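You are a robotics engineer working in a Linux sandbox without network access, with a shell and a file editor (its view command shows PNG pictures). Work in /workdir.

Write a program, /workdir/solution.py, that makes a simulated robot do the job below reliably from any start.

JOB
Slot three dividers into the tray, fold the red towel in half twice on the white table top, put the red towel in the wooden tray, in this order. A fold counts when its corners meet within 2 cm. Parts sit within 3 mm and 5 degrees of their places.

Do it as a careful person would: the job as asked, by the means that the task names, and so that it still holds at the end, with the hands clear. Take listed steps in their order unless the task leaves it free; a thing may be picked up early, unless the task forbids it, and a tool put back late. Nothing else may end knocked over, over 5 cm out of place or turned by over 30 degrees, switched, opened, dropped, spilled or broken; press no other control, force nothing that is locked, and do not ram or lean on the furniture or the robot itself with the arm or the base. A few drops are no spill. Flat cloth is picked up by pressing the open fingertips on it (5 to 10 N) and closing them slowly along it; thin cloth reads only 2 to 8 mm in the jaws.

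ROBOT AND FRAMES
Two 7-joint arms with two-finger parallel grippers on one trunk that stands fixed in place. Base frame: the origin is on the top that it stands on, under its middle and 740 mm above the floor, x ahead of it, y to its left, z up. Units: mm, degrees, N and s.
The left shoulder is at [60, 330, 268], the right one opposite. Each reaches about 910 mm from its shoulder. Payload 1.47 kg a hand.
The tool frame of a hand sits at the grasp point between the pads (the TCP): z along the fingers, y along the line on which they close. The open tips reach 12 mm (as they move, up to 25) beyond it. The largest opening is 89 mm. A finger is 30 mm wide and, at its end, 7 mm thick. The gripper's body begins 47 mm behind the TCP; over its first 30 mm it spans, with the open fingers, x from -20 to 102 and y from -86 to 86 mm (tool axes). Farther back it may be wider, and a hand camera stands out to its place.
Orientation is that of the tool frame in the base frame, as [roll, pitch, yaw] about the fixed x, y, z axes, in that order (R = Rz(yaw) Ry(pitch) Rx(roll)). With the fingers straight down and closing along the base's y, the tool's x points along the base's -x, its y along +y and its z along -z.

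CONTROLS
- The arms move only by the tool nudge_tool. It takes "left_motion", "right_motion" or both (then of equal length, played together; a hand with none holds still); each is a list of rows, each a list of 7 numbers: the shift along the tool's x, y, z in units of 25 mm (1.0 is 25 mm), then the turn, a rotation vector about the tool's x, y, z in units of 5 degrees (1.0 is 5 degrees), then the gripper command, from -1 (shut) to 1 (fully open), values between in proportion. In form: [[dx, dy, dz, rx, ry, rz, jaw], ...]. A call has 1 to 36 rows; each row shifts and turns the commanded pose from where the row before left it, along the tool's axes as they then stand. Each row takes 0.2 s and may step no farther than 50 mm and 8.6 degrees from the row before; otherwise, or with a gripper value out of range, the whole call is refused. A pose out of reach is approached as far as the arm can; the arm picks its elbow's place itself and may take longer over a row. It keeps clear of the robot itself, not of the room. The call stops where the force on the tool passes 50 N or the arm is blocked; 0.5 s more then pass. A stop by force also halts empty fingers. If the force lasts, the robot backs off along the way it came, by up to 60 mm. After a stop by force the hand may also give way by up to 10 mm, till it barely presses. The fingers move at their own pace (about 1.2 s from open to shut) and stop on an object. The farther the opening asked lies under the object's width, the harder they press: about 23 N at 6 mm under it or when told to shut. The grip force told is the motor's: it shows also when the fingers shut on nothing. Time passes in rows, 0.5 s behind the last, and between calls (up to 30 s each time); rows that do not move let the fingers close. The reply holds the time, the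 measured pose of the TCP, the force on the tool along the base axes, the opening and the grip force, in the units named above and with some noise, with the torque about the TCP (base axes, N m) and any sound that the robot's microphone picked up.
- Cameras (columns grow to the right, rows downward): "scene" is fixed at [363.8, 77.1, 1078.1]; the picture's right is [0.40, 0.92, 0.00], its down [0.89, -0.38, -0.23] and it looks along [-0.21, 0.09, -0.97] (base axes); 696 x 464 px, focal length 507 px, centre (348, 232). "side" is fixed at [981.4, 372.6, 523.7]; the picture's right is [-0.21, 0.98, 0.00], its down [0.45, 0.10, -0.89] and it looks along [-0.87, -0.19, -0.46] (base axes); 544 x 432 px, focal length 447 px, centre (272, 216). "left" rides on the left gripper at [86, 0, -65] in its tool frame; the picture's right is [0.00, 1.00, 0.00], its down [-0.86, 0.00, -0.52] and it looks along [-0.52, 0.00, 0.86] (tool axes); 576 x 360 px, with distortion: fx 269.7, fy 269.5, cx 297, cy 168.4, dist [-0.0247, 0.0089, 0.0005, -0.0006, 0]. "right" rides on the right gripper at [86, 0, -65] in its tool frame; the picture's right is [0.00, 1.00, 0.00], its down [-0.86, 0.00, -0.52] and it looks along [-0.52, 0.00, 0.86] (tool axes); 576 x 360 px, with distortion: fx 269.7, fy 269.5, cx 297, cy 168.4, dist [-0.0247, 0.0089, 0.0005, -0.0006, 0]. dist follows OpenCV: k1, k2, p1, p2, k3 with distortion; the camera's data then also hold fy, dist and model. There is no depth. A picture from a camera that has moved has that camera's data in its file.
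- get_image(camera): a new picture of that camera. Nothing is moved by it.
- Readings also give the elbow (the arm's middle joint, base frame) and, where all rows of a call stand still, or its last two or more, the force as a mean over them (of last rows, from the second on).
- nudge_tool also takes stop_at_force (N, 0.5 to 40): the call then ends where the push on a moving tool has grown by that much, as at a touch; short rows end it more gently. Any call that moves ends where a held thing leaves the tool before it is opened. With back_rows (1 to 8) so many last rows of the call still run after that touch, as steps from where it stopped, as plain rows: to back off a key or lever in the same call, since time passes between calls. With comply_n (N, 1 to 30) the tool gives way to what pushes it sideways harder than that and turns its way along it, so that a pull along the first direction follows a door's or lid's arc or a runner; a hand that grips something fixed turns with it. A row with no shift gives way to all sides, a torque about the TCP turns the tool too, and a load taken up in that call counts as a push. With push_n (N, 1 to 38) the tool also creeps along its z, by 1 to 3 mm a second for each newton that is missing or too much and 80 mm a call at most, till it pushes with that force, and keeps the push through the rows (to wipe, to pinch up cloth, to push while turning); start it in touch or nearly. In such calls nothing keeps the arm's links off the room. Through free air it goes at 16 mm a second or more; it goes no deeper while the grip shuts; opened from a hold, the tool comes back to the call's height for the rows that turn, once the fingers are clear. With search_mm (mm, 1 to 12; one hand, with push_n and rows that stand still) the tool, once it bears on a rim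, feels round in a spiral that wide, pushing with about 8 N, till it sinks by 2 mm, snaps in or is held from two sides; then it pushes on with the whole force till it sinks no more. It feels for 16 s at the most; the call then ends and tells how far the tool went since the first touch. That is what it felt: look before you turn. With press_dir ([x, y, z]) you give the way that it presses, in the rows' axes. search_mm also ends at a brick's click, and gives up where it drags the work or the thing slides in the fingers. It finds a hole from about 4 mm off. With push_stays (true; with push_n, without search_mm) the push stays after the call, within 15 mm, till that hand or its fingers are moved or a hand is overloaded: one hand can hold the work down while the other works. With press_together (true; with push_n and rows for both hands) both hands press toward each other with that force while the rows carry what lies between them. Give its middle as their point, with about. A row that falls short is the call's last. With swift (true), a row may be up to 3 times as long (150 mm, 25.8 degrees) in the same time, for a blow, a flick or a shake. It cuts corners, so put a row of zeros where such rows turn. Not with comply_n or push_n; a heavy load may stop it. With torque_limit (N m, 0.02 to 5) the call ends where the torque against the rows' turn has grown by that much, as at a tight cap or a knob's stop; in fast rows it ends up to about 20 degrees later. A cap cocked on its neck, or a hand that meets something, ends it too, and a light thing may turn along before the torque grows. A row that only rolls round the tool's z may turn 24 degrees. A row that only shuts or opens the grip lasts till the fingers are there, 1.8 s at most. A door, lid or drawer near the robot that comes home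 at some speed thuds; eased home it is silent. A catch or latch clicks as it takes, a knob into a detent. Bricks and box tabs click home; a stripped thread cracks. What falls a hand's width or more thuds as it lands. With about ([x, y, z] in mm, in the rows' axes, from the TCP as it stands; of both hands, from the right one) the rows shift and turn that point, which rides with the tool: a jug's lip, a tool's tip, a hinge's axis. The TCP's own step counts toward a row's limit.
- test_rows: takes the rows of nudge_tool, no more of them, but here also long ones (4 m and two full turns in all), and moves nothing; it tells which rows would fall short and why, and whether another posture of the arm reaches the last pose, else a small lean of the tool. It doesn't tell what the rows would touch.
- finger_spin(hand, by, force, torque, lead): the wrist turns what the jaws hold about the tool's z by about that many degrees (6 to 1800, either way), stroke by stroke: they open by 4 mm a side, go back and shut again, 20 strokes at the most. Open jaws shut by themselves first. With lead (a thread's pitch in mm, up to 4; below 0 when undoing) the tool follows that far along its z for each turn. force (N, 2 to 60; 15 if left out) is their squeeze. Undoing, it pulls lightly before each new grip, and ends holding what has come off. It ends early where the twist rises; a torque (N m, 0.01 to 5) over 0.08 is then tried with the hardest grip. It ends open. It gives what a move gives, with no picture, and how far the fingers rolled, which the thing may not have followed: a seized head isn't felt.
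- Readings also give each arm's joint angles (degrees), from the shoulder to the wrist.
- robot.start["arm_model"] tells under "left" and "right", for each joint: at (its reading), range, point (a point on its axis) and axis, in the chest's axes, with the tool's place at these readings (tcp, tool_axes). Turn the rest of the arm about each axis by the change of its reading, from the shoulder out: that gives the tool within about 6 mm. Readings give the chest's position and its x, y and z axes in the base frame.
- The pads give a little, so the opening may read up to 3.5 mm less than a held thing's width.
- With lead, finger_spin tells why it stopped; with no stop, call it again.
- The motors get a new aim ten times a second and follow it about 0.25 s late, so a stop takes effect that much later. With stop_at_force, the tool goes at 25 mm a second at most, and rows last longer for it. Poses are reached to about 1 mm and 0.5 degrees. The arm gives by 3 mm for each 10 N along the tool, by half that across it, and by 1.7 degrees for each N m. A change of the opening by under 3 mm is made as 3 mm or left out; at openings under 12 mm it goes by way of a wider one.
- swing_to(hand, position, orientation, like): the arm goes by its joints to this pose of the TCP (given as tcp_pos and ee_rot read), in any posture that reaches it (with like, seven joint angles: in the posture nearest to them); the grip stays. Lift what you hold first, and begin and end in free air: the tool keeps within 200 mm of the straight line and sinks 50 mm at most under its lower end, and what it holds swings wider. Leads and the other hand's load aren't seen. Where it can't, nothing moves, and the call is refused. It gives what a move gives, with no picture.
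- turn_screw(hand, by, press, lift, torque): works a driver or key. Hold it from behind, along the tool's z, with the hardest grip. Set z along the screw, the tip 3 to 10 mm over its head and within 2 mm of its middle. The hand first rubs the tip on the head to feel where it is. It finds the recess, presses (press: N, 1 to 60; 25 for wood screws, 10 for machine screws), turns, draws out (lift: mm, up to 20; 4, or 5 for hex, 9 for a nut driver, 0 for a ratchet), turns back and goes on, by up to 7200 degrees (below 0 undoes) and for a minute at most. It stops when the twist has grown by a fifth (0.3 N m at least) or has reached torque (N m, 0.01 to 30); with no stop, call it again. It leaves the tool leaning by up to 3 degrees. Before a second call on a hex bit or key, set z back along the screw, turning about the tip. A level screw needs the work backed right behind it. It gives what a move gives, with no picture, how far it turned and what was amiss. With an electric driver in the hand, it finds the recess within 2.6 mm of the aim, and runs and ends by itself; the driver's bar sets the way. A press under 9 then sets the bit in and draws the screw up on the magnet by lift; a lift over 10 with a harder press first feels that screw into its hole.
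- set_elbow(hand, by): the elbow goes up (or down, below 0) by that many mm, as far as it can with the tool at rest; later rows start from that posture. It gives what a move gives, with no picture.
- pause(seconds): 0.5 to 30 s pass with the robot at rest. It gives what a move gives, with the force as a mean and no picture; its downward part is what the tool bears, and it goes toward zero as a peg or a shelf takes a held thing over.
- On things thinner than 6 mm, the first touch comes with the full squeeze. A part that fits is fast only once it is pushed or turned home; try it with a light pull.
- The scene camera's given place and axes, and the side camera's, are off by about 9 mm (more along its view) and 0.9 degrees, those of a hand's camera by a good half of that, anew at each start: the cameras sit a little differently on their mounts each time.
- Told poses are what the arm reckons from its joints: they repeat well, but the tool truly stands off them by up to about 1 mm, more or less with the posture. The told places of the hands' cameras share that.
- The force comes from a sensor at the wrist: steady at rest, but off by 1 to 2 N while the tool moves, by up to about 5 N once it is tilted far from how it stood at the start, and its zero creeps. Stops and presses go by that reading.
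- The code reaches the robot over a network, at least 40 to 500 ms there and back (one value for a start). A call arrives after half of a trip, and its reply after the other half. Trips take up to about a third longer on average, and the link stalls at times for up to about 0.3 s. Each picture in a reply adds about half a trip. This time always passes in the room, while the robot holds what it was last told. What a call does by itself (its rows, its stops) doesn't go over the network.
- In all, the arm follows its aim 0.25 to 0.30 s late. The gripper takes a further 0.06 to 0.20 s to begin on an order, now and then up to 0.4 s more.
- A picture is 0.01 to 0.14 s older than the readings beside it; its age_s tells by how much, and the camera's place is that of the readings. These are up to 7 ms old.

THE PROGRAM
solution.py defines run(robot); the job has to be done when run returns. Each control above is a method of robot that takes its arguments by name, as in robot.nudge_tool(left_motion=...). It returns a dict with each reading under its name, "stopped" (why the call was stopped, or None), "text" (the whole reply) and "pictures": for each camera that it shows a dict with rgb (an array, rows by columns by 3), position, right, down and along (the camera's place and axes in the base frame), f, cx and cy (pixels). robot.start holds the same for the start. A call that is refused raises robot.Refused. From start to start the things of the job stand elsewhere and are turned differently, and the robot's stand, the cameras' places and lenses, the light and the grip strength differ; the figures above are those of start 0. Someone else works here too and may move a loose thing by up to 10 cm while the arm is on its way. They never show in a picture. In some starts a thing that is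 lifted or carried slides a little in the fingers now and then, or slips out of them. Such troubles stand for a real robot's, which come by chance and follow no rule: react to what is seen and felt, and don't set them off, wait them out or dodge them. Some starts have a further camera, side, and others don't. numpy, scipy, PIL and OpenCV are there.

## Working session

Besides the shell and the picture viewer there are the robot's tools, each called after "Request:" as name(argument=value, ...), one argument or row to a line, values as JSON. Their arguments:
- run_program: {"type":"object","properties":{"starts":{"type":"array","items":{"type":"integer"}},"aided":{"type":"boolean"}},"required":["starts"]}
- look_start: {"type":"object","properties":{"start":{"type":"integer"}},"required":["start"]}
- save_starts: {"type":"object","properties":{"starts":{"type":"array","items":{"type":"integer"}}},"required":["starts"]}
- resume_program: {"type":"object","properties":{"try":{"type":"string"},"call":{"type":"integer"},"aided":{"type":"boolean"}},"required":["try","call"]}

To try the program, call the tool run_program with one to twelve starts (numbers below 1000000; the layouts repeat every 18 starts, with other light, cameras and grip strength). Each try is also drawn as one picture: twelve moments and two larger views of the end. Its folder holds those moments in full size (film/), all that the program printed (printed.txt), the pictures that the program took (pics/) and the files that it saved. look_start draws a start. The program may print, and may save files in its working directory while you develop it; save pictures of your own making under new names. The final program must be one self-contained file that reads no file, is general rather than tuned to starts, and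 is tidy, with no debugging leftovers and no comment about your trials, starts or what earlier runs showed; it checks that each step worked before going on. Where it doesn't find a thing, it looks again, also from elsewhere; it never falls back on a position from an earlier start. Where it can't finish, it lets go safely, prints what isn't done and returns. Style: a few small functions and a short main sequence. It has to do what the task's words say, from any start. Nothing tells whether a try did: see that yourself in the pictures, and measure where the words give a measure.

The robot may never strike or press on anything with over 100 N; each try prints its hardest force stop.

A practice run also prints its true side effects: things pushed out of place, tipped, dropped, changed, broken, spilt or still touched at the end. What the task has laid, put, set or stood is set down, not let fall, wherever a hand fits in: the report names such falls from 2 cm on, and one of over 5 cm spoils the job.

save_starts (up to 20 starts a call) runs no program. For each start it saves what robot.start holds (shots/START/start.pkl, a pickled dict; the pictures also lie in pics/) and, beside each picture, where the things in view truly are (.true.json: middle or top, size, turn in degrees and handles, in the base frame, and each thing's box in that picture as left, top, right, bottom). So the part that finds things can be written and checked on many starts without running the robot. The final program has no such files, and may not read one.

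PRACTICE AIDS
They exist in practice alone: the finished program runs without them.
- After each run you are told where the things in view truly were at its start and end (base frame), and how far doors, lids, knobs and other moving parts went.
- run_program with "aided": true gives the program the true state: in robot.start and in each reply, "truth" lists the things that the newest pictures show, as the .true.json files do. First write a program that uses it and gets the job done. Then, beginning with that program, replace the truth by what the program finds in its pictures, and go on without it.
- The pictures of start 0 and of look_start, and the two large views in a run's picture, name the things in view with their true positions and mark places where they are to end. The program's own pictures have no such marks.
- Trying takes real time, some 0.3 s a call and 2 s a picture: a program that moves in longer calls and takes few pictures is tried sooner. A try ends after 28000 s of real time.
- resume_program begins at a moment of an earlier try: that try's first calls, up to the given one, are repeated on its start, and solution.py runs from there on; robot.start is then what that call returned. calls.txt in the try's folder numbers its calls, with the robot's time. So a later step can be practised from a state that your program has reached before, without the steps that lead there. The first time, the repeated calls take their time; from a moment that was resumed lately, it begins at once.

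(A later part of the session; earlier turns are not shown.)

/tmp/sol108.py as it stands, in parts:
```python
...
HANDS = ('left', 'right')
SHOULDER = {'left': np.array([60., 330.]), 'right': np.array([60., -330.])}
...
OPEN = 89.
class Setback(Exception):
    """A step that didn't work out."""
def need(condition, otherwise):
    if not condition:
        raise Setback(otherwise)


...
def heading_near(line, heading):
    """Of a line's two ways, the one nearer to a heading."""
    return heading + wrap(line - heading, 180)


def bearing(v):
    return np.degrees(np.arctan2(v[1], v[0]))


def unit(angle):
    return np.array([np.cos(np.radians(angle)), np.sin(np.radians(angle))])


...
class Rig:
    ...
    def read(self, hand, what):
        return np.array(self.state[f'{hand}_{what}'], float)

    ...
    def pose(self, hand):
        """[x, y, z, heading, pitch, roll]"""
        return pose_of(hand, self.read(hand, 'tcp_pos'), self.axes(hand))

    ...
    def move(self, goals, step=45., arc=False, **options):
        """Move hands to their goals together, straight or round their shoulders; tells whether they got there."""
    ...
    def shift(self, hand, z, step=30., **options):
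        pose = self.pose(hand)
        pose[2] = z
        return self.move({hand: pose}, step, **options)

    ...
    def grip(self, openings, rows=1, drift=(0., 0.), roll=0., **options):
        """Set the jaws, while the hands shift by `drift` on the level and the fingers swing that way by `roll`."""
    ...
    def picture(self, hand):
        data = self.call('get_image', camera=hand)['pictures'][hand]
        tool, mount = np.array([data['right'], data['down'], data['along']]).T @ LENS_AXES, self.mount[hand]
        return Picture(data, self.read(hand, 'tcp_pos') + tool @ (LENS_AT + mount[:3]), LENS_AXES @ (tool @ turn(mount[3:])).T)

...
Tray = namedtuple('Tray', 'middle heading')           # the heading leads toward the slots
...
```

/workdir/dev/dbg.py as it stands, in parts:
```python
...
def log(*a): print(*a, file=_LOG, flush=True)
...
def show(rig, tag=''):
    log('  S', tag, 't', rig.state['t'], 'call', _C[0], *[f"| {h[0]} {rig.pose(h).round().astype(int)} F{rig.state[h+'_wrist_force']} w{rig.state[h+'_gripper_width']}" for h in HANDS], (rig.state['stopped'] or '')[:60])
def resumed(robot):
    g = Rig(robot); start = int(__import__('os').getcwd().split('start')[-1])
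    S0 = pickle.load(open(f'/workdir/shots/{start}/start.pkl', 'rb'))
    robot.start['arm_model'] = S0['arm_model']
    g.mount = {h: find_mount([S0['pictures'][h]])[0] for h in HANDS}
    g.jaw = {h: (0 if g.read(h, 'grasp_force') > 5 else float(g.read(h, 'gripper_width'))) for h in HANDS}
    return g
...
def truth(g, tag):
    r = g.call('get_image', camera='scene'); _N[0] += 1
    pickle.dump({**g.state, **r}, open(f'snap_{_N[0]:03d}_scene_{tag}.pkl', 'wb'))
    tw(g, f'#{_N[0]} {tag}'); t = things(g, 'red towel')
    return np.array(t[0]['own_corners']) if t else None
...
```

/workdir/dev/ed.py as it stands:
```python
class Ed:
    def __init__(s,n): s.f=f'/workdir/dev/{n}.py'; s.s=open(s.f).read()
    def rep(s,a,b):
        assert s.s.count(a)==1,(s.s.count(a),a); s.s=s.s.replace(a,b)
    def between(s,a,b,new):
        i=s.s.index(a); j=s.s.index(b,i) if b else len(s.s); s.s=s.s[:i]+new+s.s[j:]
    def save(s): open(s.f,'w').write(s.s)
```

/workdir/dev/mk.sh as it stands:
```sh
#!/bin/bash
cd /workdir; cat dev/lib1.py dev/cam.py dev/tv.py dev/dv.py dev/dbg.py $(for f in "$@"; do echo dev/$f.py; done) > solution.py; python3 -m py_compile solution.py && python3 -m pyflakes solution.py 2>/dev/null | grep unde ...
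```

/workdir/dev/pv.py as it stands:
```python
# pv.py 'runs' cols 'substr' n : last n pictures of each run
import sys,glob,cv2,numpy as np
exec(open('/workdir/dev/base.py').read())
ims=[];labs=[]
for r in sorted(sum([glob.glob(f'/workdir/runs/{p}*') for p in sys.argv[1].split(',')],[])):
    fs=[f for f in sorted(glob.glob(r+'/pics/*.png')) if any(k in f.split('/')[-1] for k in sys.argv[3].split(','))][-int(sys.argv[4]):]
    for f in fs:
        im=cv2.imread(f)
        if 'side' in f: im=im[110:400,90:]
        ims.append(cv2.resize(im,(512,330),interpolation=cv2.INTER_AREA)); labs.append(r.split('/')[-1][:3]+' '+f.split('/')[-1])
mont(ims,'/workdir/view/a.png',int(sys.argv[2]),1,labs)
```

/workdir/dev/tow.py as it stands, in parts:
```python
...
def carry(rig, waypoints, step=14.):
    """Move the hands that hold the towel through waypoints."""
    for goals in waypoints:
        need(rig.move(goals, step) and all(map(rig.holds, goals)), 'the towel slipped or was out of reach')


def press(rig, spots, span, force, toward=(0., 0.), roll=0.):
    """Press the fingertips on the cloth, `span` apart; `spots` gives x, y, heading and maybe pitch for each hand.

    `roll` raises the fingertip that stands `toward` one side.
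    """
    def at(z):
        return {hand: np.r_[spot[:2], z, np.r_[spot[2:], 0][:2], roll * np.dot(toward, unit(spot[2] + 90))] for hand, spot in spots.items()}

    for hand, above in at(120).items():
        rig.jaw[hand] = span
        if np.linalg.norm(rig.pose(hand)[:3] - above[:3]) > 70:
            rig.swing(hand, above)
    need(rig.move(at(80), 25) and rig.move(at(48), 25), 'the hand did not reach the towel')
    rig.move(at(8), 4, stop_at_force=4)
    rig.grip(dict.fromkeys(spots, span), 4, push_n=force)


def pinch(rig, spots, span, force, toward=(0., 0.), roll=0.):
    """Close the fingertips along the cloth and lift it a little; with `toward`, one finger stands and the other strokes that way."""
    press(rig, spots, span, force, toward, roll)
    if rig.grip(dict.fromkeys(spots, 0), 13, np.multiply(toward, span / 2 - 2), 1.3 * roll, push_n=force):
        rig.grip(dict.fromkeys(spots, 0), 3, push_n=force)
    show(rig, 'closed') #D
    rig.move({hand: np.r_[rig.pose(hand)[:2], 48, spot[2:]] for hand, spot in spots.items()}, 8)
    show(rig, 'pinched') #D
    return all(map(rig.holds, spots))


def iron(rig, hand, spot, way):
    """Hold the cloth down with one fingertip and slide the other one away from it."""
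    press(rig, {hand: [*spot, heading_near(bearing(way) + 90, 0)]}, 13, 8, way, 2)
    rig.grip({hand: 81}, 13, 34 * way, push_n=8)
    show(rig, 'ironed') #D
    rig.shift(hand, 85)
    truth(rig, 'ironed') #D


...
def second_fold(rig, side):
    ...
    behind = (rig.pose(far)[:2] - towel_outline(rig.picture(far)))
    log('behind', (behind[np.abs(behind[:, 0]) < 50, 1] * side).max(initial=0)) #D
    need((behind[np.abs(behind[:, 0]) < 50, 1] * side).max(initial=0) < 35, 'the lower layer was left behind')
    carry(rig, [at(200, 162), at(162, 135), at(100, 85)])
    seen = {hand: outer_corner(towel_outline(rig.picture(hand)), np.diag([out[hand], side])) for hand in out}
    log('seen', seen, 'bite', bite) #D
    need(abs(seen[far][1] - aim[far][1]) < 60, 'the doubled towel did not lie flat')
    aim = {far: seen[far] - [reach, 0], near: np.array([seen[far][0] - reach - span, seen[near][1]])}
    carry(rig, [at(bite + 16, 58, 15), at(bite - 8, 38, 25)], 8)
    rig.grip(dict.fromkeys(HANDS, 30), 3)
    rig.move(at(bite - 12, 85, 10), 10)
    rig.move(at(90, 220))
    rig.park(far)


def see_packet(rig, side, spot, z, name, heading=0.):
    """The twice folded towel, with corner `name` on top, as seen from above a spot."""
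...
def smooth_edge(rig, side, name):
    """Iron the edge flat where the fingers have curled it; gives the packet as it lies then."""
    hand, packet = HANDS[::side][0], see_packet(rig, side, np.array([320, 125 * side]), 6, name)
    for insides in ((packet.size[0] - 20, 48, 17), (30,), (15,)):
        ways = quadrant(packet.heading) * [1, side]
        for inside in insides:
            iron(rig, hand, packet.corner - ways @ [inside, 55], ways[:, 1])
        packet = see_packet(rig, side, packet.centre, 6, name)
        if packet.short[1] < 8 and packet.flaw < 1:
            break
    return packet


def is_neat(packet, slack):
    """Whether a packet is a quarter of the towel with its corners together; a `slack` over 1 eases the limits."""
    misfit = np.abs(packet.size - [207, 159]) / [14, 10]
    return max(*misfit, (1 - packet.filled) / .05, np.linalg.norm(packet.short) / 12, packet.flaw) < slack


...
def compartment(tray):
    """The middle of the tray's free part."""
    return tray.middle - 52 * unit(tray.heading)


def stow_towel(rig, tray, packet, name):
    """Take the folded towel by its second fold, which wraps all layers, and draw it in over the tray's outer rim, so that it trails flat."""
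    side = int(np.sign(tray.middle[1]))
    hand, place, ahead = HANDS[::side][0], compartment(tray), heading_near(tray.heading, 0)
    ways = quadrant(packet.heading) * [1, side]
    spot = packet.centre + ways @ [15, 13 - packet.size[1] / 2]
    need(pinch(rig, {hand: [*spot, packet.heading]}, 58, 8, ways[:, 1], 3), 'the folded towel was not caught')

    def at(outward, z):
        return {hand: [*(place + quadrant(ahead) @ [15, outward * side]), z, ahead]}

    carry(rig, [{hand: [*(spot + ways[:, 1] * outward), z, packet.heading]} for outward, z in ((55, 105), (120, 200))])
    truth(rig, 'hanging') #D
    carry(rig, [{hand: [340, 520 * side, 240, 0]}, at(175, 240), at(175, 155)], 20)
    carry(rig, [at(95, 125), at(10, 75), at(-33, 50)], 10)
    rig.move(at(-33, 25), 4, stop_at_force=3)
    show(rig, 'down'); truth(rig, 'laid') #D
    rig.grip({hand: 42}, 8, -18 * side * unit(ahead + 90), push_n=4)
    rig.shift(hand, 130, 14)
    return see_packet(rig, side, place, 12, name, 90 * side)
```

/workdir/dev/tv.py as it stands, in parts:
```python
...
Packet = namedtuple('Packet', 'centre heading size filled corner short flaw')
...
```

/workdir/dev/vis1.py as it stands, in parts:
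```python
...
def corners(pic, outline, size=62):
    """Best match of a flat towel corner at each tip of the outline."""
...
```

View /workdir/view/a.png

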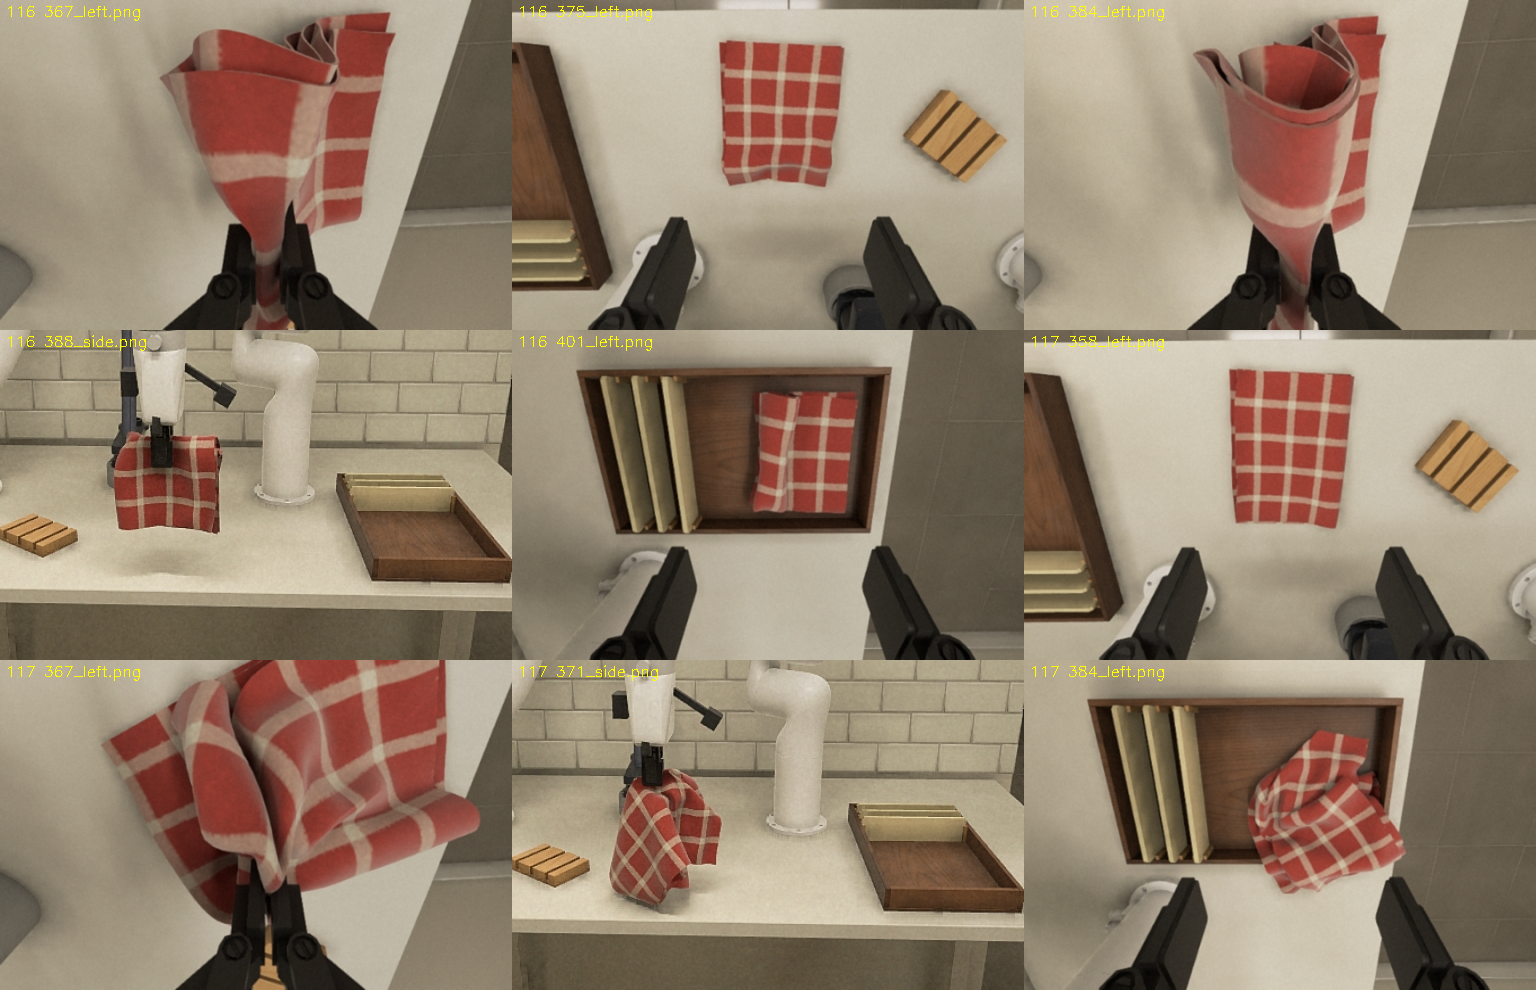

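```bash
cd /workdir/dev && cp tow.py tow10.py && python - <<'E'
exec(open('ed.py').read())
e=Ed('tow')
e.rep("press(rig, {hand: [*spot, heading_near(bearing(way) + 90, 0)]}, 13, 8, way, 2)","press(rig, {hand: [*spot, heading_near(bearing(way) + 90, bearing(spot - SHOULDER[hand]))]}, 13, 8, way, 2)")
e.rep("carry(rig, [at(bite + 16, 58, 15), at(bite - 8, 38, 25)], 8)","carry(rig, [at(bite + 13, 58, 15), at(bite - 12, 38, 25)], 8)")
e.rep("rig.move(at(bite - 12, 85, 10), 10)","rig.move(at(bite - 16, 85, 10), 10)")
e.rep("for insides in ((packet.size[0] - 20, 48, 17), (30,), (15,)):","for insides in ((packet.size[0] - 20, 48, 17), (30,)):")
e.rep("if packet.short[1] < 8 and packet.flaw < 1:","if packet.short[1] < 12 and packet.flaw < 1:")
e.between("def stow_towel",None,'''def lay_off(rig, hand, onward):
    """Set the folded towel's pinched end down and stroke it back out."""
    rig.shift(hand, 22, 4, stop_at_force=3)
    rig.grip({hand: OPEN}, 14, -42 * onward, push_n=6)
    rig.shift(hand, 130, 14)


def take_packet(rig, side, packet, name):
    """Pinch all layers of the folded towel, at the end that has no corners; gives the length that trails."""
    hand = HANDS[::side][0]
    for inside, force in ((56, 10), (62, 12), (56, 8)):
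        onward = unit(packet.heading)
        spot = packet.centre + (inside - packet.size[0] / 2) * onward
        if pinch(rig, {hand: [*spot, packet.heading + 90 * side]}, OPEN, force, onward) and rig.read(hand, 'gripper_width') > 8.5:
            return packet.size[0] - inside - 40
        lay_off(rig, hand, onward)
        packet = see_packet(rig, side, packet.centre, 6, name)
        need(is_neat(packet, 2), 'the folds came undone')
    raise Setback('the folded towel was not caught')


def stow_towel(rig, tray, packet, name):
    """Draw the folded towel in over the tray's front, so that it trails flat, and iron out the pinch; gives the packet as it lies then."""
    side = int(np.sign(tray.middle[1]))
    hand, place, ahead = HANDS[::side][0], compartment(tray), heading_near(tray.heading, 0)
    end, front = 113 - take_packet(rig, side, packet, name), (tray.middle - place) @ unit(ahead) + 230

    def at(x, z):
        return {hand: [*(place + x * unit(ahead)), z, ahead + 90 * side]}

    carry(rig, [{hand: rig.pose(hand) + [x, 0, z, 0, 0, 0]} for x, z in ((20, 50), (65, 105), (100, 175))], 16)
    truth(rig, 'hanging') #D
    carry(rig, [{hand: [place[0] + front, 300 * side, 230, 90 * side]}, at(front, 230), at(front, 180)], 25)
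    carry(rig, [at(100, 140), at(end + 45, 85), at(end, 50)], 12)
    show(rig, 'down'); truth(rig, 'laid') #D
    lay_off(rig, hand, unit(ahead))
    packet = see_packet(rig, side, place, 12, name, 90 * side)
    for _ in range(3):
        if packet.size[0] < 198:
            x = (packet.centre - place) @ unit(ahead) - packet.size[0] / 2
            iron(rig, hand, place + max(x + 58, -14) * unit(ahead), -unit(ahead))
            packet = see_packet(rig, side, place, 12, name, 90 * side)
    return packet
''')
e.save()
E
cat > x28.py <<'E'
@guarded
def run(robot):
    rig = resumed(robot); side = 1
    packet = Packet(np.array([305.3, 135.4]), -3.11, np.array([209.5, 161.5]), 1, None, None, 0)
    tray = Tray(np.array([222.42, 549.92]), 180.26)
    try:
        packet = stow_towel(rig, tray, packet, 0)
        log('NEAT', [s for s in (1, 1.3, 1.6, 2, 3, 99) if is_neat(packet, s)][0])
    except Setback as e:
        log('SETBACK', e); truth(rig, 'setback')
E
./mk.sh div tow x28
```

```text
(no output)
```

Request:
resume_program(
  try="111_start8",
  call=311,
  aided=true,
)

```text
start 8: the program ran to its end; ended at 632 s after 56 calls; force stops 0; side effects: none; picture: runs/118_start8/film.png
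truly, at the start (base frame, mm): tray divider middle [262.0, -159.0, 30.0], turned 145.0 degrees; tray divider middle [284.0, -126.0, 30.0], turned 145.0 degrees; tray divider middle [307.0, -93.0, 30.0], turned 145.0 degrees; red towel middle [210.0, 162.0, 20.0], its own corners [[270.0, 258.0, 1.0], [165.0, 260.0, 3.0], [83.0, 53.0, 1.0], [297.0, 104.0, 1.0]], 28% lying open; white table top top [100.0, 200.0, 0.0], turned 90.0 degrees; wooden tray top [274.0, 550.0, 6.0], turned 90.0 degrees; wooden tray middle [222.0, 550.0, 20.0], turned 90.0 degrees; slotted block middle [284.0, -126.0, 11.0], turned 145.0 degrees
truly, at the end (base frame, mm): tray divider middle [145.0, 548.0, 30.0], turned -90.0 degrees; tray divider middle [111.0, 550.0, 30.0], turned -90.0 degrees; tray divider middle [74.0, 550.0, 30.0], turned -90.0 degrees; red towel middle [219.0, 554.0, 17.0], its own corners [[291.0, 633.0, 22.0], [301.0, 634.0, 7.0], [293.0, 644.0, 9.0], [296.0, 643.0, 16.0]], 19% lying open; white table top top [100.0, 200.0, 0.0], turned 90.0 degrees; wooden tray top [275.0, 549.0, 6.0], turned 90.0 degrees; wooden tray middle [223.0, 549.0, 20.0], turned 90.0 degrees
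```

```bash
cd /workdir; for d in runs/118_*; do echo $d; grep -v 'stowtowel\|VARIANT' $d/log.txt | sed 's/| r .*//' | cut -c1-170; done; python dev/pv.py 118 3 left 5
```

```text
runs/118_start8
  S closed t 559.1 call 6 | l [300 135  29  87  -1   0] F[-1.2, 0.8, 11.1] w14.3 
  S pinched t 560.4 call 7 | l [299 136  43  87   0   0] F[0.3, 0.0, 0.1] w12.9 
  T #1 hanging t 565.4 call 11 ([[434, 209, 93], [403, 206, 71], [413, 218, 80], [428, 216, 82]], 0.07, 231.0, 'spread', 38)
  S down t 577.6 call 17 | l [274 550  50  90   0   0] F[0.6, 0.3, 0.8] w12.9 
  T #2 laid t 577.6 call 18 ([[378, 629, 22], [386, 627, 7], [379, 638, 9], [381, 637, 16]], 0.17, 67.0, 'spread', 17)
  T #3 seepacket t 586.5 call 23 ([[379, 627, 23], [384, 626, 7], [378, 637, 9], [380, 636, 16]], 0.18, 54.0, 'spread', 17)
packet [307.6 551.5] 2.0491297245025635 [148.6 164.9] 0.9812933023215342 [379.5 636.7] [1.8 8.9] 0.40170839960339083
  S ironed t 597.6 call 29 | l [258 550  24  90   0   2] F[2.2, 0.0, 4.7] w82.9 
  T #4 ironed t 598.9 call 31 ([[331, 629, 25], [338, 631, 7], [330, 641, 8], [333, 640, 15]], 0.19, 51.0, 'spread', 20)
  T #5 seepacket t 601.7 call 34 ([[331, 629, 25], [338, 631, 7], [330, 641, 8], [333, 640, 15]], 0.19, 51.0, 'spread', 20)
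packet [259.9 551.5] 6.424743175506592 [158.8 166.3] 0.9752514343609395 [332.3 642.1] [ 3.4 10.4] 0.5294045075926501
  S ironed t 613.4 call 40 | l [227 550  26  90   0   2] F[2.0, -0.2, 5.4] w80.4 
  T #6 ironed t 615.0 call 42 ([[294, 634, 24], [304, 634, 7], [296, 644, 9], [299, 643, 15]], 0.18, 50.0, 'spread', 19)
  T #7 seepacket t 617.6 call 45 ([[294, 634, 24], [304, 634, 7], [296, 644, 9], [299, 643, 15]], 0.18, 50.0, 'spread', 19)
packet [229.6 552.5] 7.071749687194824 [158.8 166.4] 0.9738926029653713 [300.2 645. ] [7.5 7.5] 0.43555502961805753
  S ironed t 628.4 call 51 | l [228 551  26  90   0   2] F[2.1, -0.3, 5.0] w82.3 
  T #8 ironed t 629.6 call 53 ([[291, 633, 22], [301, 634, 7], [293, 644, 9], [296, 643, 16]], 0.19, 51.0, 'spread', 18)
  T #9 seepacket t 632.2 call 56 ([[291, 633, 22], [301, 634, 7], [293, 644, 9], [296, 643, 16]], 0.19, 51.0, 'spread', 18)
packet [225.8 552.9] 5.683692455291748 [158.7 166.4] 0.9712038422586264 [298.5 644.6] [9. 9.] 0.45700831689056154
NEAT 99
```

View /workdir/view/a.png

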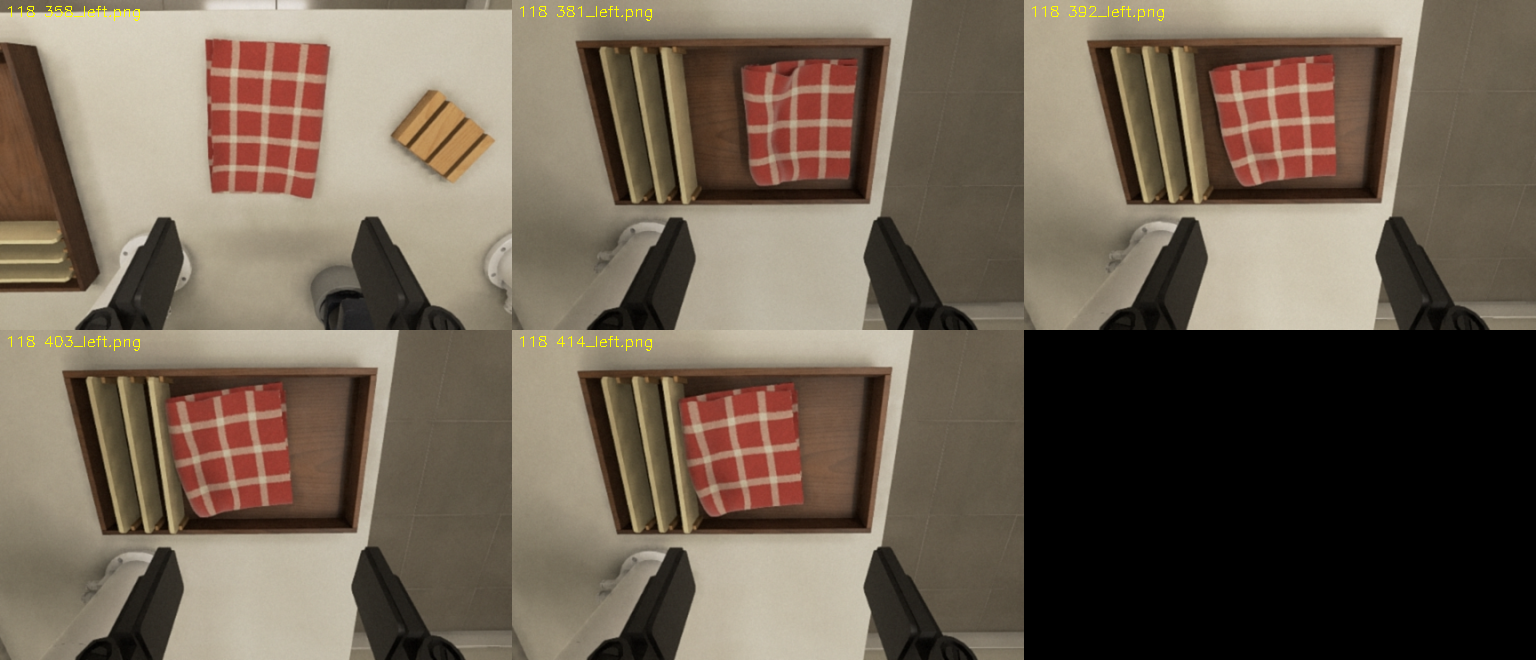

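```bash
cd /workdir/dev && python - <<'E'
exec(open('ed.py').read())
e=Ed('tow')
e.rep("((56, 10), (62, 12), (56, 8))","((72, 10), (66, 12), (72, 8))")
e.rep('''    rig.grip({hand: OPEN}, 14, -42 * onward, push_n=6)
''','''    rig.grip({hand: 0}, 3, push_n=8)
    rig.picture(hand); show(rig, 'set') #D
    rig.grip({hand: OPEN}, 18, -42 * onward, push_n=8)
    rig.picture(hand); show(rig, 'stroked') #D
''')
e.between("    packet = see_packet(rig, side, place, 12, name, 90 * side)\n    for _",None,"    return see_packet(rig, side, place, 12, name, 90 * side)\n")
e.rep("    show(rig, 'down'); truth(rig, 'laid') #D\n","    show(rig, 'down'); rig.picture(hand) #D\n")
e.save()
E
./mk.sh div tow x28
```

```text
(no output)
```

Request:
resume_program(
  try="111_start8",
  call=311,
  aided=true,
)

```text
start 8: the program ran to its end; ended at 616 s after 41 calls; force stops 0; side effects: none; picture: runs/119_start8/film.png
truly, at the start (base frame, mm): tray divider middle [262.0, -159.0, 30.0], turned 145.0 degrees; tray divider middle [284.0, -126.0, 30.0], turned 145.0 degrees; tray divider middle [307.0, -93.0, 30.0], turned 145.0 degrees; red towel middle [210.0, 162.0, 20.0], its own corners [[270.0, 258.0, 1.0], [165.0, 260.0, 3.0], [83.0, 53.0, 1.0], [297.0, 104.0, 1.0]], 28% lying open; white table top top [100.0, 200.0, 0.0], turned 90.0 degrees; wooden tray top [274.0, 550.0, 6.0], turned 90.0 degrees; wooden tray middle [222.0, 550.0, 20.0], turned 90.0 degrees; slotted block middle [284.0, -126.0, 11.0], turned 145.0 degrees
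truly, at the end (base frame, mm): tray divider middle [146.0, 548.0, 30.0], turned -90.0 degrees; tray divider middle [111.0, 549.0, 30.0], turned -90.0 degrees; tray divider middle [75.0, 550.0, 30.0], turned -90.0 degrees; red towel middle [302.0, 554.0, 16.0], its own corners [[388.0, 626.0, 23.0], [384.0, 633.0, 7.0], [385.0, 637.0, 9.0], [388.0, 636.0, 15.0]], 21% lying open; white table top top [100.0, 200.0, 0.0], turned 90.0 degrees; wooden tray top [275.0, 549.0, 6.0], turned 90.0 degrees; wooden tray middle [223.0, 549.0, 20.0], turned 90.0 degrees
```

```bash
cd /workdir; for d in runs/119_*; do echo $d; grep -v 'VARIANT' $d/log.txt | sed 's/| r .*//' | cut -c1-170; done; python dev/pv.py 119 2 left 4
```

```text
runs/119_start8
  S closed t 558.6 call 6 | l [316 134  29  87   0   0] F[-1.8, 0.1, 9.2] w6.4 
  S pinched t 559.9 call 7 | l [315 134  44  87   0   0] F[0.5, 0.2, 0.2] w5.9 
  T #1 layoff t 563.0 call 10 ([[428, 201, 16], [422, 210, 1], [424, 213, 3], [426, 213, 11]], 0.18, 50.0, 'spread', 18)
  S set t 563.0 call 10 | l [316 134  29  87   0   0] F[-0.6, 1.1, 7.5] w5.9 
  T #2 layoff t 567.4 call 12 ([[421, 200, 17], [416, 209, 1], [417, 212, 3], [419, 212, 11]], 0.26, 17.0, 'spread', 19)
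  S stroked t 567.4 call 12 | l [275 137  16  87   0   0] F[1.3, 0.2, 1.6] w88.8 
  T #3 seepacket t 572.4 call 15 ([[421, 200, 17], [416, 209, 1], [417, 212, 3], [419, 212, 11]], 0.26, 17.0, 'spread', 19)
packet [312.6 134.7] -2.2044677734375 [209.2 159.6] 0.9836980034449172 [420.9 210.7] [-1.2  9. ] 0.37448558931226567
  S closed t 585.0 call 21 | l [319 131  28  88   0   0] F[-5.0, 1.9, 24.0] w24.4 
  S pinched t 586.8 call 22 | l [318 134  38  88   0   0] F[0.7, -0.1, 0.0] w8.7 
  T #4 hanging t 591.8 call 26 ([[447, 200, 81], [423, 209, 76], [429, 214, 76], [442, 209, 76]], 0.07, 225.0, 'spread', 26)
  S down t 604.3 call 32 | l [285 550  50  90   0   0] F[0.4, 0.1, 0.8] w8.7 
  T #5 stowtowel t 604.3 call 33 ([[392, 624, 25], [389, 631, 7], [390, 636, 9], [393, 634, 16]], 0.16, 67.0, 'spread', 20)
  T #6 layoff t 607.0 call 36 ([[392, 625, 24], [389, 633, 7], [390, 637, 9], [392, 636, 16]], 0.17, 60.0, 'spread', 19)
  S set t 607.0 call 36 | l [285 551  41  90   0   0] F[-0.3, 1.1, 3.2] w8.7 
  T #7 layoff t 611.5 call 38 ([[388, 626, 23], [384, 633, 7], [385, 638, 9], [388, 636, 15]], 0.21, 57.0, 'spread', 18)
  S stroked t 611.5 call 38 | l [244 551  23  90   0   0] F[0.7, 0.1, 1.5] w88.8 
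  T #8 seepacket t 615.7 call 41 ([[388, 626, 23], [384, 633, 7], [385, 637, 9], [388, 636, 15]], 0.21, 57.0, 'spread', 18)
packet [296.6 551.2] 2.886122941970825 [195.5 162.1] 0.8878998282810691 [393.1 637.9] [ 7.5 10.5] 0.5518269075482127
NEAT 3
```

View /workdir/view/a.png

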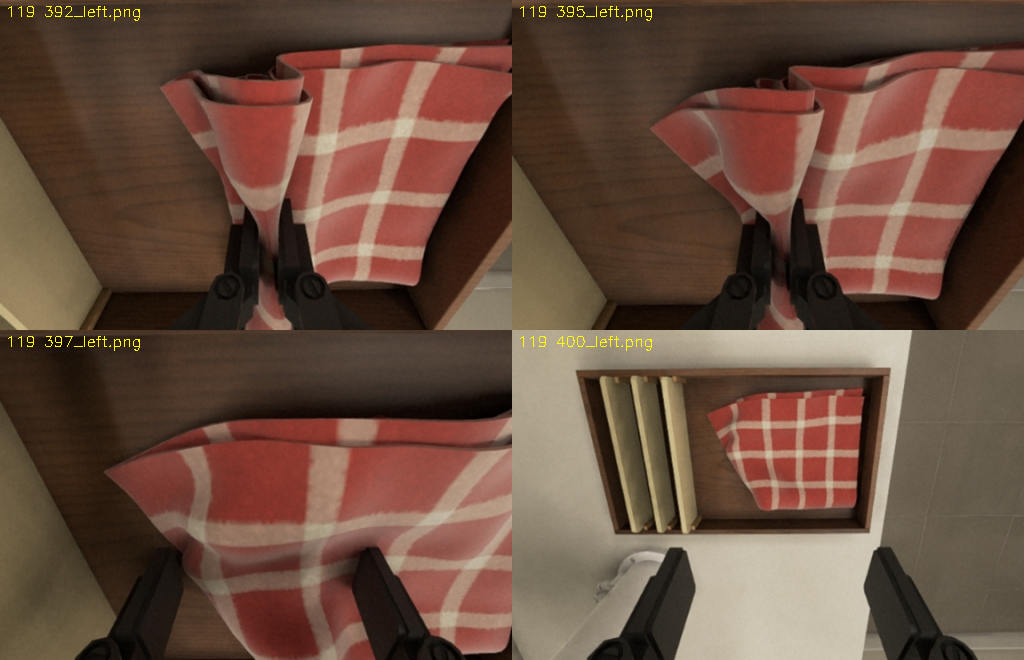

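```bash
cd /workdir/dev && python - <<'E'
exec(open('ed.py').read())
e=Ed('tow')
e.rep("((72, 10), (66, 12), (72, 8))","((66, 10), (64, 10), (61, 11), (58, 10), (56, 9))")
e.rep("dict.fromkeys(spots, 0), 13, np.multiply","dict.fromkeys(spots, 0), max(13, int(span / 4.5)), np.multiply")
e.rep("> 8.5:","> 8:")
e.rep("""    def at(x, z):
        return {hand: [*(place + x * unit(ahead)), z, ahead + 90 * side]}
""","""    def at(x, z, roll=0):
        return {hand: [*(place + x * unit(ahead)), z, ahead + 90 * side, 0, roll * side]}
""")
e.rep("    carry(rig, [at(100, 140), at(end + 45, 85), at(end, 50)], 12)\n","    carry(rig, [at(100, 140), at(end + 35, 95, 15), at(end - 22, 74, 25)], 12)\n    rig.picture(hand) #D\n    carry(rig, [at(end + 5, 42, 22), at(end, 40)], 6)\n")
e.save()
E
./mk.sh div tow x28
```

```text
(no output)
```

Request:
resume_program(
  try="111_start8",
  call=311,
  aided=true,
)

```text
start 8: the program ran to its end; ended at 623 s after 44 calls; force stops 0; side effects: none; picture: runs/120_start8/film.png
truly, at the start (base frame, mm): tray divider middle [262.0, -159.0, 30.0], turned 145.0 degrees; tray divider middle [284.0, -126.0, 30.0], turned 145.0 degrees; tray divider middle [307.0, -93.0, 30.0], turned 145.0 degrees; red towel middle [210.0, 162.0, 20.0], its own corners [[270.0, 258.0, 1.0], [165.0, 260.0, 3.0], [83.0, 53.0, 1.0], [297.0, 104.0, 1.0]], 28% lying open; white table top top [100.0, 200.0, 0.0], turned 90.0 degrees; wooden tray top [274.0, 550.0, 6.0], turned 90.0 degrees; wooden tray middle [222.0, 550.0, 20.0], turned 90.0 degrees; slotted block middle [284.0, -126.0, 11.0], turned 145.0 degrees
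truly, at the end (base frame, mm): tray divider middle [146.0, 548.0, 30.0], turned -90.0 degrees; tray divider middle [111.0, 549.0, 30.0], turned -90.0 degrees; tray divider middle [75.0, 550.0, 30.0], turned -90.0 degrees; red towel middle [304.0, 542.0, 18.0], its own corners [[362.0, 623.0, 19.0], [455.0, 529.0, 23.0], [351.0, 632.0, 7.0], [354.0, 633.0, 12.0]], 23% lying open; white table top top [100.0, 200.0, 0.0], turned 90.0 degrees; wooden tray top [275.0, 549.0, 6.0], turned 90.0 degrees; wooden tray middle [223.0, 549.0, 20.0], turned 90.0 degrees
```

```bash
cd /workdir; for d in runs/120_*; do echo $d; grep -v 'VARIANT' $d/log.txt | sed 's/| r .*//' | cut -c1-170; done; python dev/pv.py 120 3 left 5
```

```text
runs/120_start8
  S closed t 559.7 call 6 | l [308 134  29  87   0   0] F[-1.4, -0.2, 7.4] w7.3 
  S pinched t 560.9 call 7 | l [308 135  45  87   0   0] F[0.9, 0.3, 0.4] w5.9 
  T #1 layoff t 563.5 call 10 ([[417, 201, 17], [415, 209, 1], [416, 212, 3], [417, 212, 11]], 0.18, 59.0, 'spread', 18)
  S set t 563.5 call 10 | l [310 134  42  87   0   0] F[1.2, 0.2, 6.5] w5.6 
  T #2 layoff t 567.9 call 12 ([[418, 200, 18], [415, 208, 1], [416, 211, 3], [418, 211, 11]], 0.25, 27.0, 'spread', 19)
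  S stroked t 567.9 call 12 | l [267 137  16  87   1   0] F[1.2, 0.2, 1.3] w88.8 
  T #3 seepacket t 572.9 call 15 ([[418, 200, 17], [415, 208, 1], [416, 211, 3], [418, 212, 11]], 0.25, 27.0, 'spread', 18)
packet [312.9 135.5] -3.1739578247070312 [201.6 159.9] 0.9832024045092632 [417.6 210.6] [-2.7  9.1] 0.41726377145896726
  S closed t 586.8 call 21 | l [317 134  29  86   0   0] F[-1.9, 0.1, 8.5] w14.8 
  S pinched t 588.6 call 22 | l [317 135  44  87   0   0] F[1.3, -0.1, -0.3] w10.9 
  T #4 hanging t 593.3 call 26 ([[443, 206, 92], [427, 98, 1], [423, 210, 78], [439, 208, 83]], 0.09, 229.0, 'spread', 142)
  T #5 stowtowel t 607.9 call 33 ([[343, 632, 18], [453, 531, 17], [347, 631, 7], [345, 634, 11]], 0.19, 84.0, 'spread', 149)
  S down t 611.5 call 35 | l [290 551  42  90   0   0] F[-1.0, 0.1, 3.8] w10.1 
  T #6 stowtowel t 611.5 call 36 ([[362, 623, 17], [456, 530, 27], [351, 633, 7], [354, 634, 11]], 0.19, 64.0, 'spread', 148)
  T #7 layoff t 614.1 call 39 ([[363, 624, 17], [456, 530, 26], [352, 633, 7], [354, 634, 11]], 0.19, 64.0, 'spread', 147)
  S set t 614.1 call 39 | l [291 552  38  90   0   0] F[0.1, -0.7, 8.1] w10.1 
  T #8 layoff t 618.5 call 41 ([[361, 623, 21], [455, 529, 23], [351, 632, 7], [354, 633, 13]], 0.23, 62.0, 'spread', 147)
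  S stroked t 618.5 call 41 | l [248 550  23  90   0   0] F[1.2, 0.2, 0.8] w88.8 
  T #9 seepacket t 622.4 call 44 ([[362, 623, 19], [455, 529, 23], [351, 632, 7], [354, 633, 12]], 0.23, 63.0, 'spread', 147)
packet [329.4 544.6] 2.5440380573272705 [233.  169.9] 0.817428419611422 [362.9 633.7] [2.7 7.6] 1.0136063875344519
NEAT 99
```

View /workdir/view/a.png

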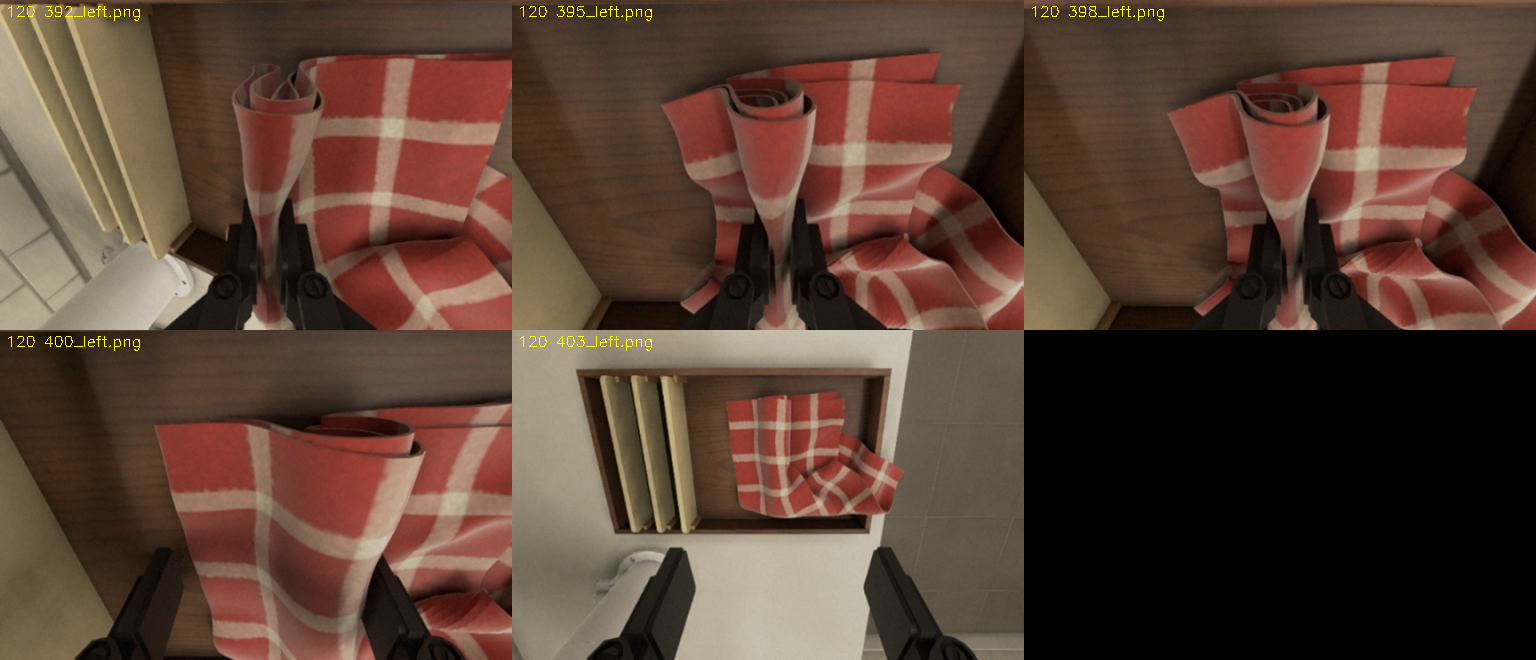

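```bash
cd /workdir/dev && python - <<'E'
exec(open('ed.py').read())
e=Ed('tow')
e.rep("def press(rig, spots, span, force, toward=(0., 0.), roll=0.):","def press(rig, spots, span, force, toward=(0., 0.), roll=0., slant=0.):")
e.rep("""    `roll` raises the fingertip that stands `toward` one side.
    \"\"\"
    def at(z):
        return {hand: np.r_[spot[:2], z, np.r_[spot[2:], 0][:2], roll * np.dot(toward, unit(spot[2] + 90))] for hand, spot in spots.items()}
""","""    `roll` raises the fingertip that stands `toward` one side; with `slant` the hand comes down from that far on that side.
    \"\"\"
    def at(z):
        aside = np.multiply(toward, np.interp(z, [44, 80], [0, slant]))
        return {hand: np.r_[spot[:2] + aside, z, np.r_[spot[2:], 0][:2], roll * np.dot(toward, unit(spot[2] + 90))] for hand, spot in spots.items()}
""")
e.rep("rig.move(at(48), 25)","rig.move(at(44 if slant else 48), 8 if slant else 25)")
e.rep("def iron(rig, hand, spot, way):","def iron(rig, hand, spot, way, slant=0.):")
e.rep("13, 8, way, 2)","13, 8, way, 2, slant)")
e.between("def lay_off",None,'''def lay_off(rig, hand, onward, opening):
    """Set the folded towel's pinched end down and stroke it back out."""
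    rig.shift(hand, 22, 4, stop_at_force=3)
    rig.grip({hand: opening}, int(opening / 5), (2 - opening / 2) * onward, push_n=7)
    rig.shift(hand, 130, 14)


def take_packet(rig, side, packet, name):
    """Pinch all layers of the folded towel, with one fingertip on the very end that has no corners."""
    hand = HANDS[::side][0]
    for inside in (55, 53, 57, 51):
        onward = unit(packet.heading)
        spot = packet.centre + (inside - packet.size[0] / 2) * onward
        if pinch(rig, {hand: [*spot, packet.heading + 90 * side]}, OPEN, 10, onward) and rig.read(hand, 'gripper_width') > 8:
            return
        lay_off(rig, hand, onward, OPEN)
        packet = see_packet(rig, side, packet.centre, 6, name)
        need(is_neat(packet, 2), 'the folds came undone')
    raise Setback('the folded towel was not caught')


def stow_towel(rig, tray, packet, name):
    """Draw the folded towel in over the tray's front, so that it trails flat, and iron out the pinch; gives the packet as it lies then."""
    side = int(np.sign(tray.middle[1]))
    hand, place, ahead = HANDS[::side][0], compartment(tray), heading_near(tray.heading, 0)
    front = (tray.middle - place) @ unit(ahead) + 230

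    def at(x, z, roll=0):
        return {hand: [*(place + x * unit(ahead)), z, ahead + 90 * side, 0, roll * side]}

    take_packet(rig, side, packet, name)
    carry(rig, [{hand: rig.pose(hand) + [x, 0, z, 0, 0, 0]} for x, z in ((20, 50), (65, 105), (100, 175))], 16)
    truth(rig, 'hanging') #D
    carry(rig, [{hand: [place[0] + front, 300 * side, 230, 90 * side]}, at(front, 230), at(front, 180)], 25)
    carry(rig, [at(100, 140), at(-10, 90, 10), at(-62, 66, 20)], 14)
    carry(rig, [at(-44, 42, 18), at(-50, 40)], 6)
    show(rig, 'down'); rig.picture(hand) #D
    lay_off(rig, hand, unit(ahead), 42)
    packet = see_packet(rig, side, place, 12, name, 90 * side)
    for _ in range(2):
        if packet.size[0] < 196:
            end = (packet.centre - place) @ unit(ahead) - packet.size[0] / 2
            iron(rig, hand, place + max(end + 66, -20) * unit(ahead), -unit(ahead), 48)
            packet = see_packet(rig, side, place, 12, name, 90 * side)
    return packet
''')
e.rep("    rig.grip({hand: 81}, 13, 34 * way, push_n=8)\n","    if slant: rig.picture(hand) #D\n    rig.grip({hand: 81}, 13, 34 * way, push_n=8)\n")
e.save()
E
./mk.sh div tow x28
```

```text
(no output)
```

Request:
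resume_program(
  try="111_start8",
  call=311,
  aided=true,
)

```text
start 8: the program ran to its end; ended at 644 s after 50 calls; force stops 0; side effects: none; picture: runs/121_start8/film.png
truly, at the start (base frame, mm): tray divider middle [262.0, -159.0, 30.0], turned 145.0 degrees; tray divider middle [284.0, -126.0, 30.0], turned 145.0 degrees; tray divider middle [307.0, -93.0, 30.0], turned 145.0 degrees; red towel middle [210.0, 162.0, 20.0], its own corners [[270.0, 258.0, 1.0], [165.0, 260.0, 3.0], [83.0, 53.0, 1.0], [297.0, 104.0, 1.0]], 28% lying open; white table top top [100.0, 200.0, 0.0], turned 90.0 degrees; wooden tray top [274.0, 550.0, 6.0], turned 90.0 degrees; wooden tray middle [222.0, 550.0, 20.0], turned 90.0 degrees; slotted block middle [284.0, -126.0, 11.0], turned 145.0 degrees
truly, at the end (base frame, mm): tray divider middle [146.0, 548.0, 30.0], turned -90.0 degrees; tray divider middle [111.0, 549.0, 30.0], turned -90.0 degrees; tray divider middle [75.0, 550.0, 30.0], turned -90.0 degrees; red towel middle [327.0, 538.0, 22.0], its own corners [[313.0, 621.0, 25.0], [432.0, 548.0, 54.0], [506.0, 535.0, -22.0], [424.0, 597.0, 31.0]], 31% lying open; white table top top [100.0, 200.0, 0.0], turned 90.0 degrees; wooden tray top [275.0, 549.0, 6.0], turned 90.0 degrees; wooden tray middle [223.0, 549.0, 20.0], turned 90.0 degrees
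```

```bash
cd /workdir; for d in runs/121_*; do echo $d; grep -v 'VARIANT' $d/log.txt | sed 's/| r .*//' | cut -c1-170; done; python dev/pv.py 121 3 left 6
```

```text
runs/121_start8
  S closed t 559.8 call 6 | l [298 136  28  87   0   0] F[-2.0, -0.1, 8.5] w7.6 
  S pinched t 561.1 call 7 | l [296 137  45  87   0   0] F[0.7, 0.0, 0.1] w7.3 
  T #1 seepacket t 571.9 call 12 ([[427, 198, 17], [423, 206, 1], [424, 209, 3], [426, 209, 11]], 0.26, 22.0, 'spread', 18)
packet [317.7 135.5] -4.0868682861328125 [206.9 159.6] 0.986511753323048 [426.4 208.1] [-1.2  9. ] 0.3989667025949629
  S closed t 585.6 call 18 | l [312 134  31  86   0  -1] F[-0.1, -0.6, 10.8] w7.3 
  S pinched t 586.9 call 19 | l [309 136  43  86   0   0] F[0.7, 0.3, 0.0] w7.3 
  T #2 seepacket t 597.6 call 24 ([[425, 197, 18], [420, 207, 1], [421, 210, 3], [424, 209, 11]], 0.25, 24.0, 'spread', 20)
packet [317.4 134.8] -3.516387939453125 [202.9 159.9] 0.986560927086502 [424.4 208.3] [-1.2  9. ] 0.329989926471619
  S closed t 611.3 call 30 | l [315 134  28  86   0   0] F[-2.0, -0.2, 9.4] w14.0 
  S pinched t 612.6 call 31 | l [315 135  45  87   0   0] F[0.6, 0.0, 0.0] w13.7 
  T #3 hanging t 618.2 call 35 ([[446, 199, 85], [410, 107, 1], [394, 109, 1], [391, 136, 1]], 0.11, 230.0, 'spread', 133)
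  S down t 634.5 call 43 | l [224 549  39  90   0   0] F[0.3, 0.4, 0.6] w12.9 
  T #4 stowtowel t 634.5 call 44 ([[313, 621, 24], [432, 548, 53], [506, 535, -22], [424, 597, 32]], 0.28, 73.0, 'spread', 216)
  T #5 seepacket t 643.9 call 50 ([[313, 621, 25], [432, 548, 54], [506, 535, -22], [424, 597, 31]], 0.31, 72.0, 'spread', 216)
packet [311.4 530.3] -8.714805603027344 [280. 180.] 0.809671158225233 [446.9 602.7] [19.1 13.4] 1.9782937495216617
NEAT 99
```

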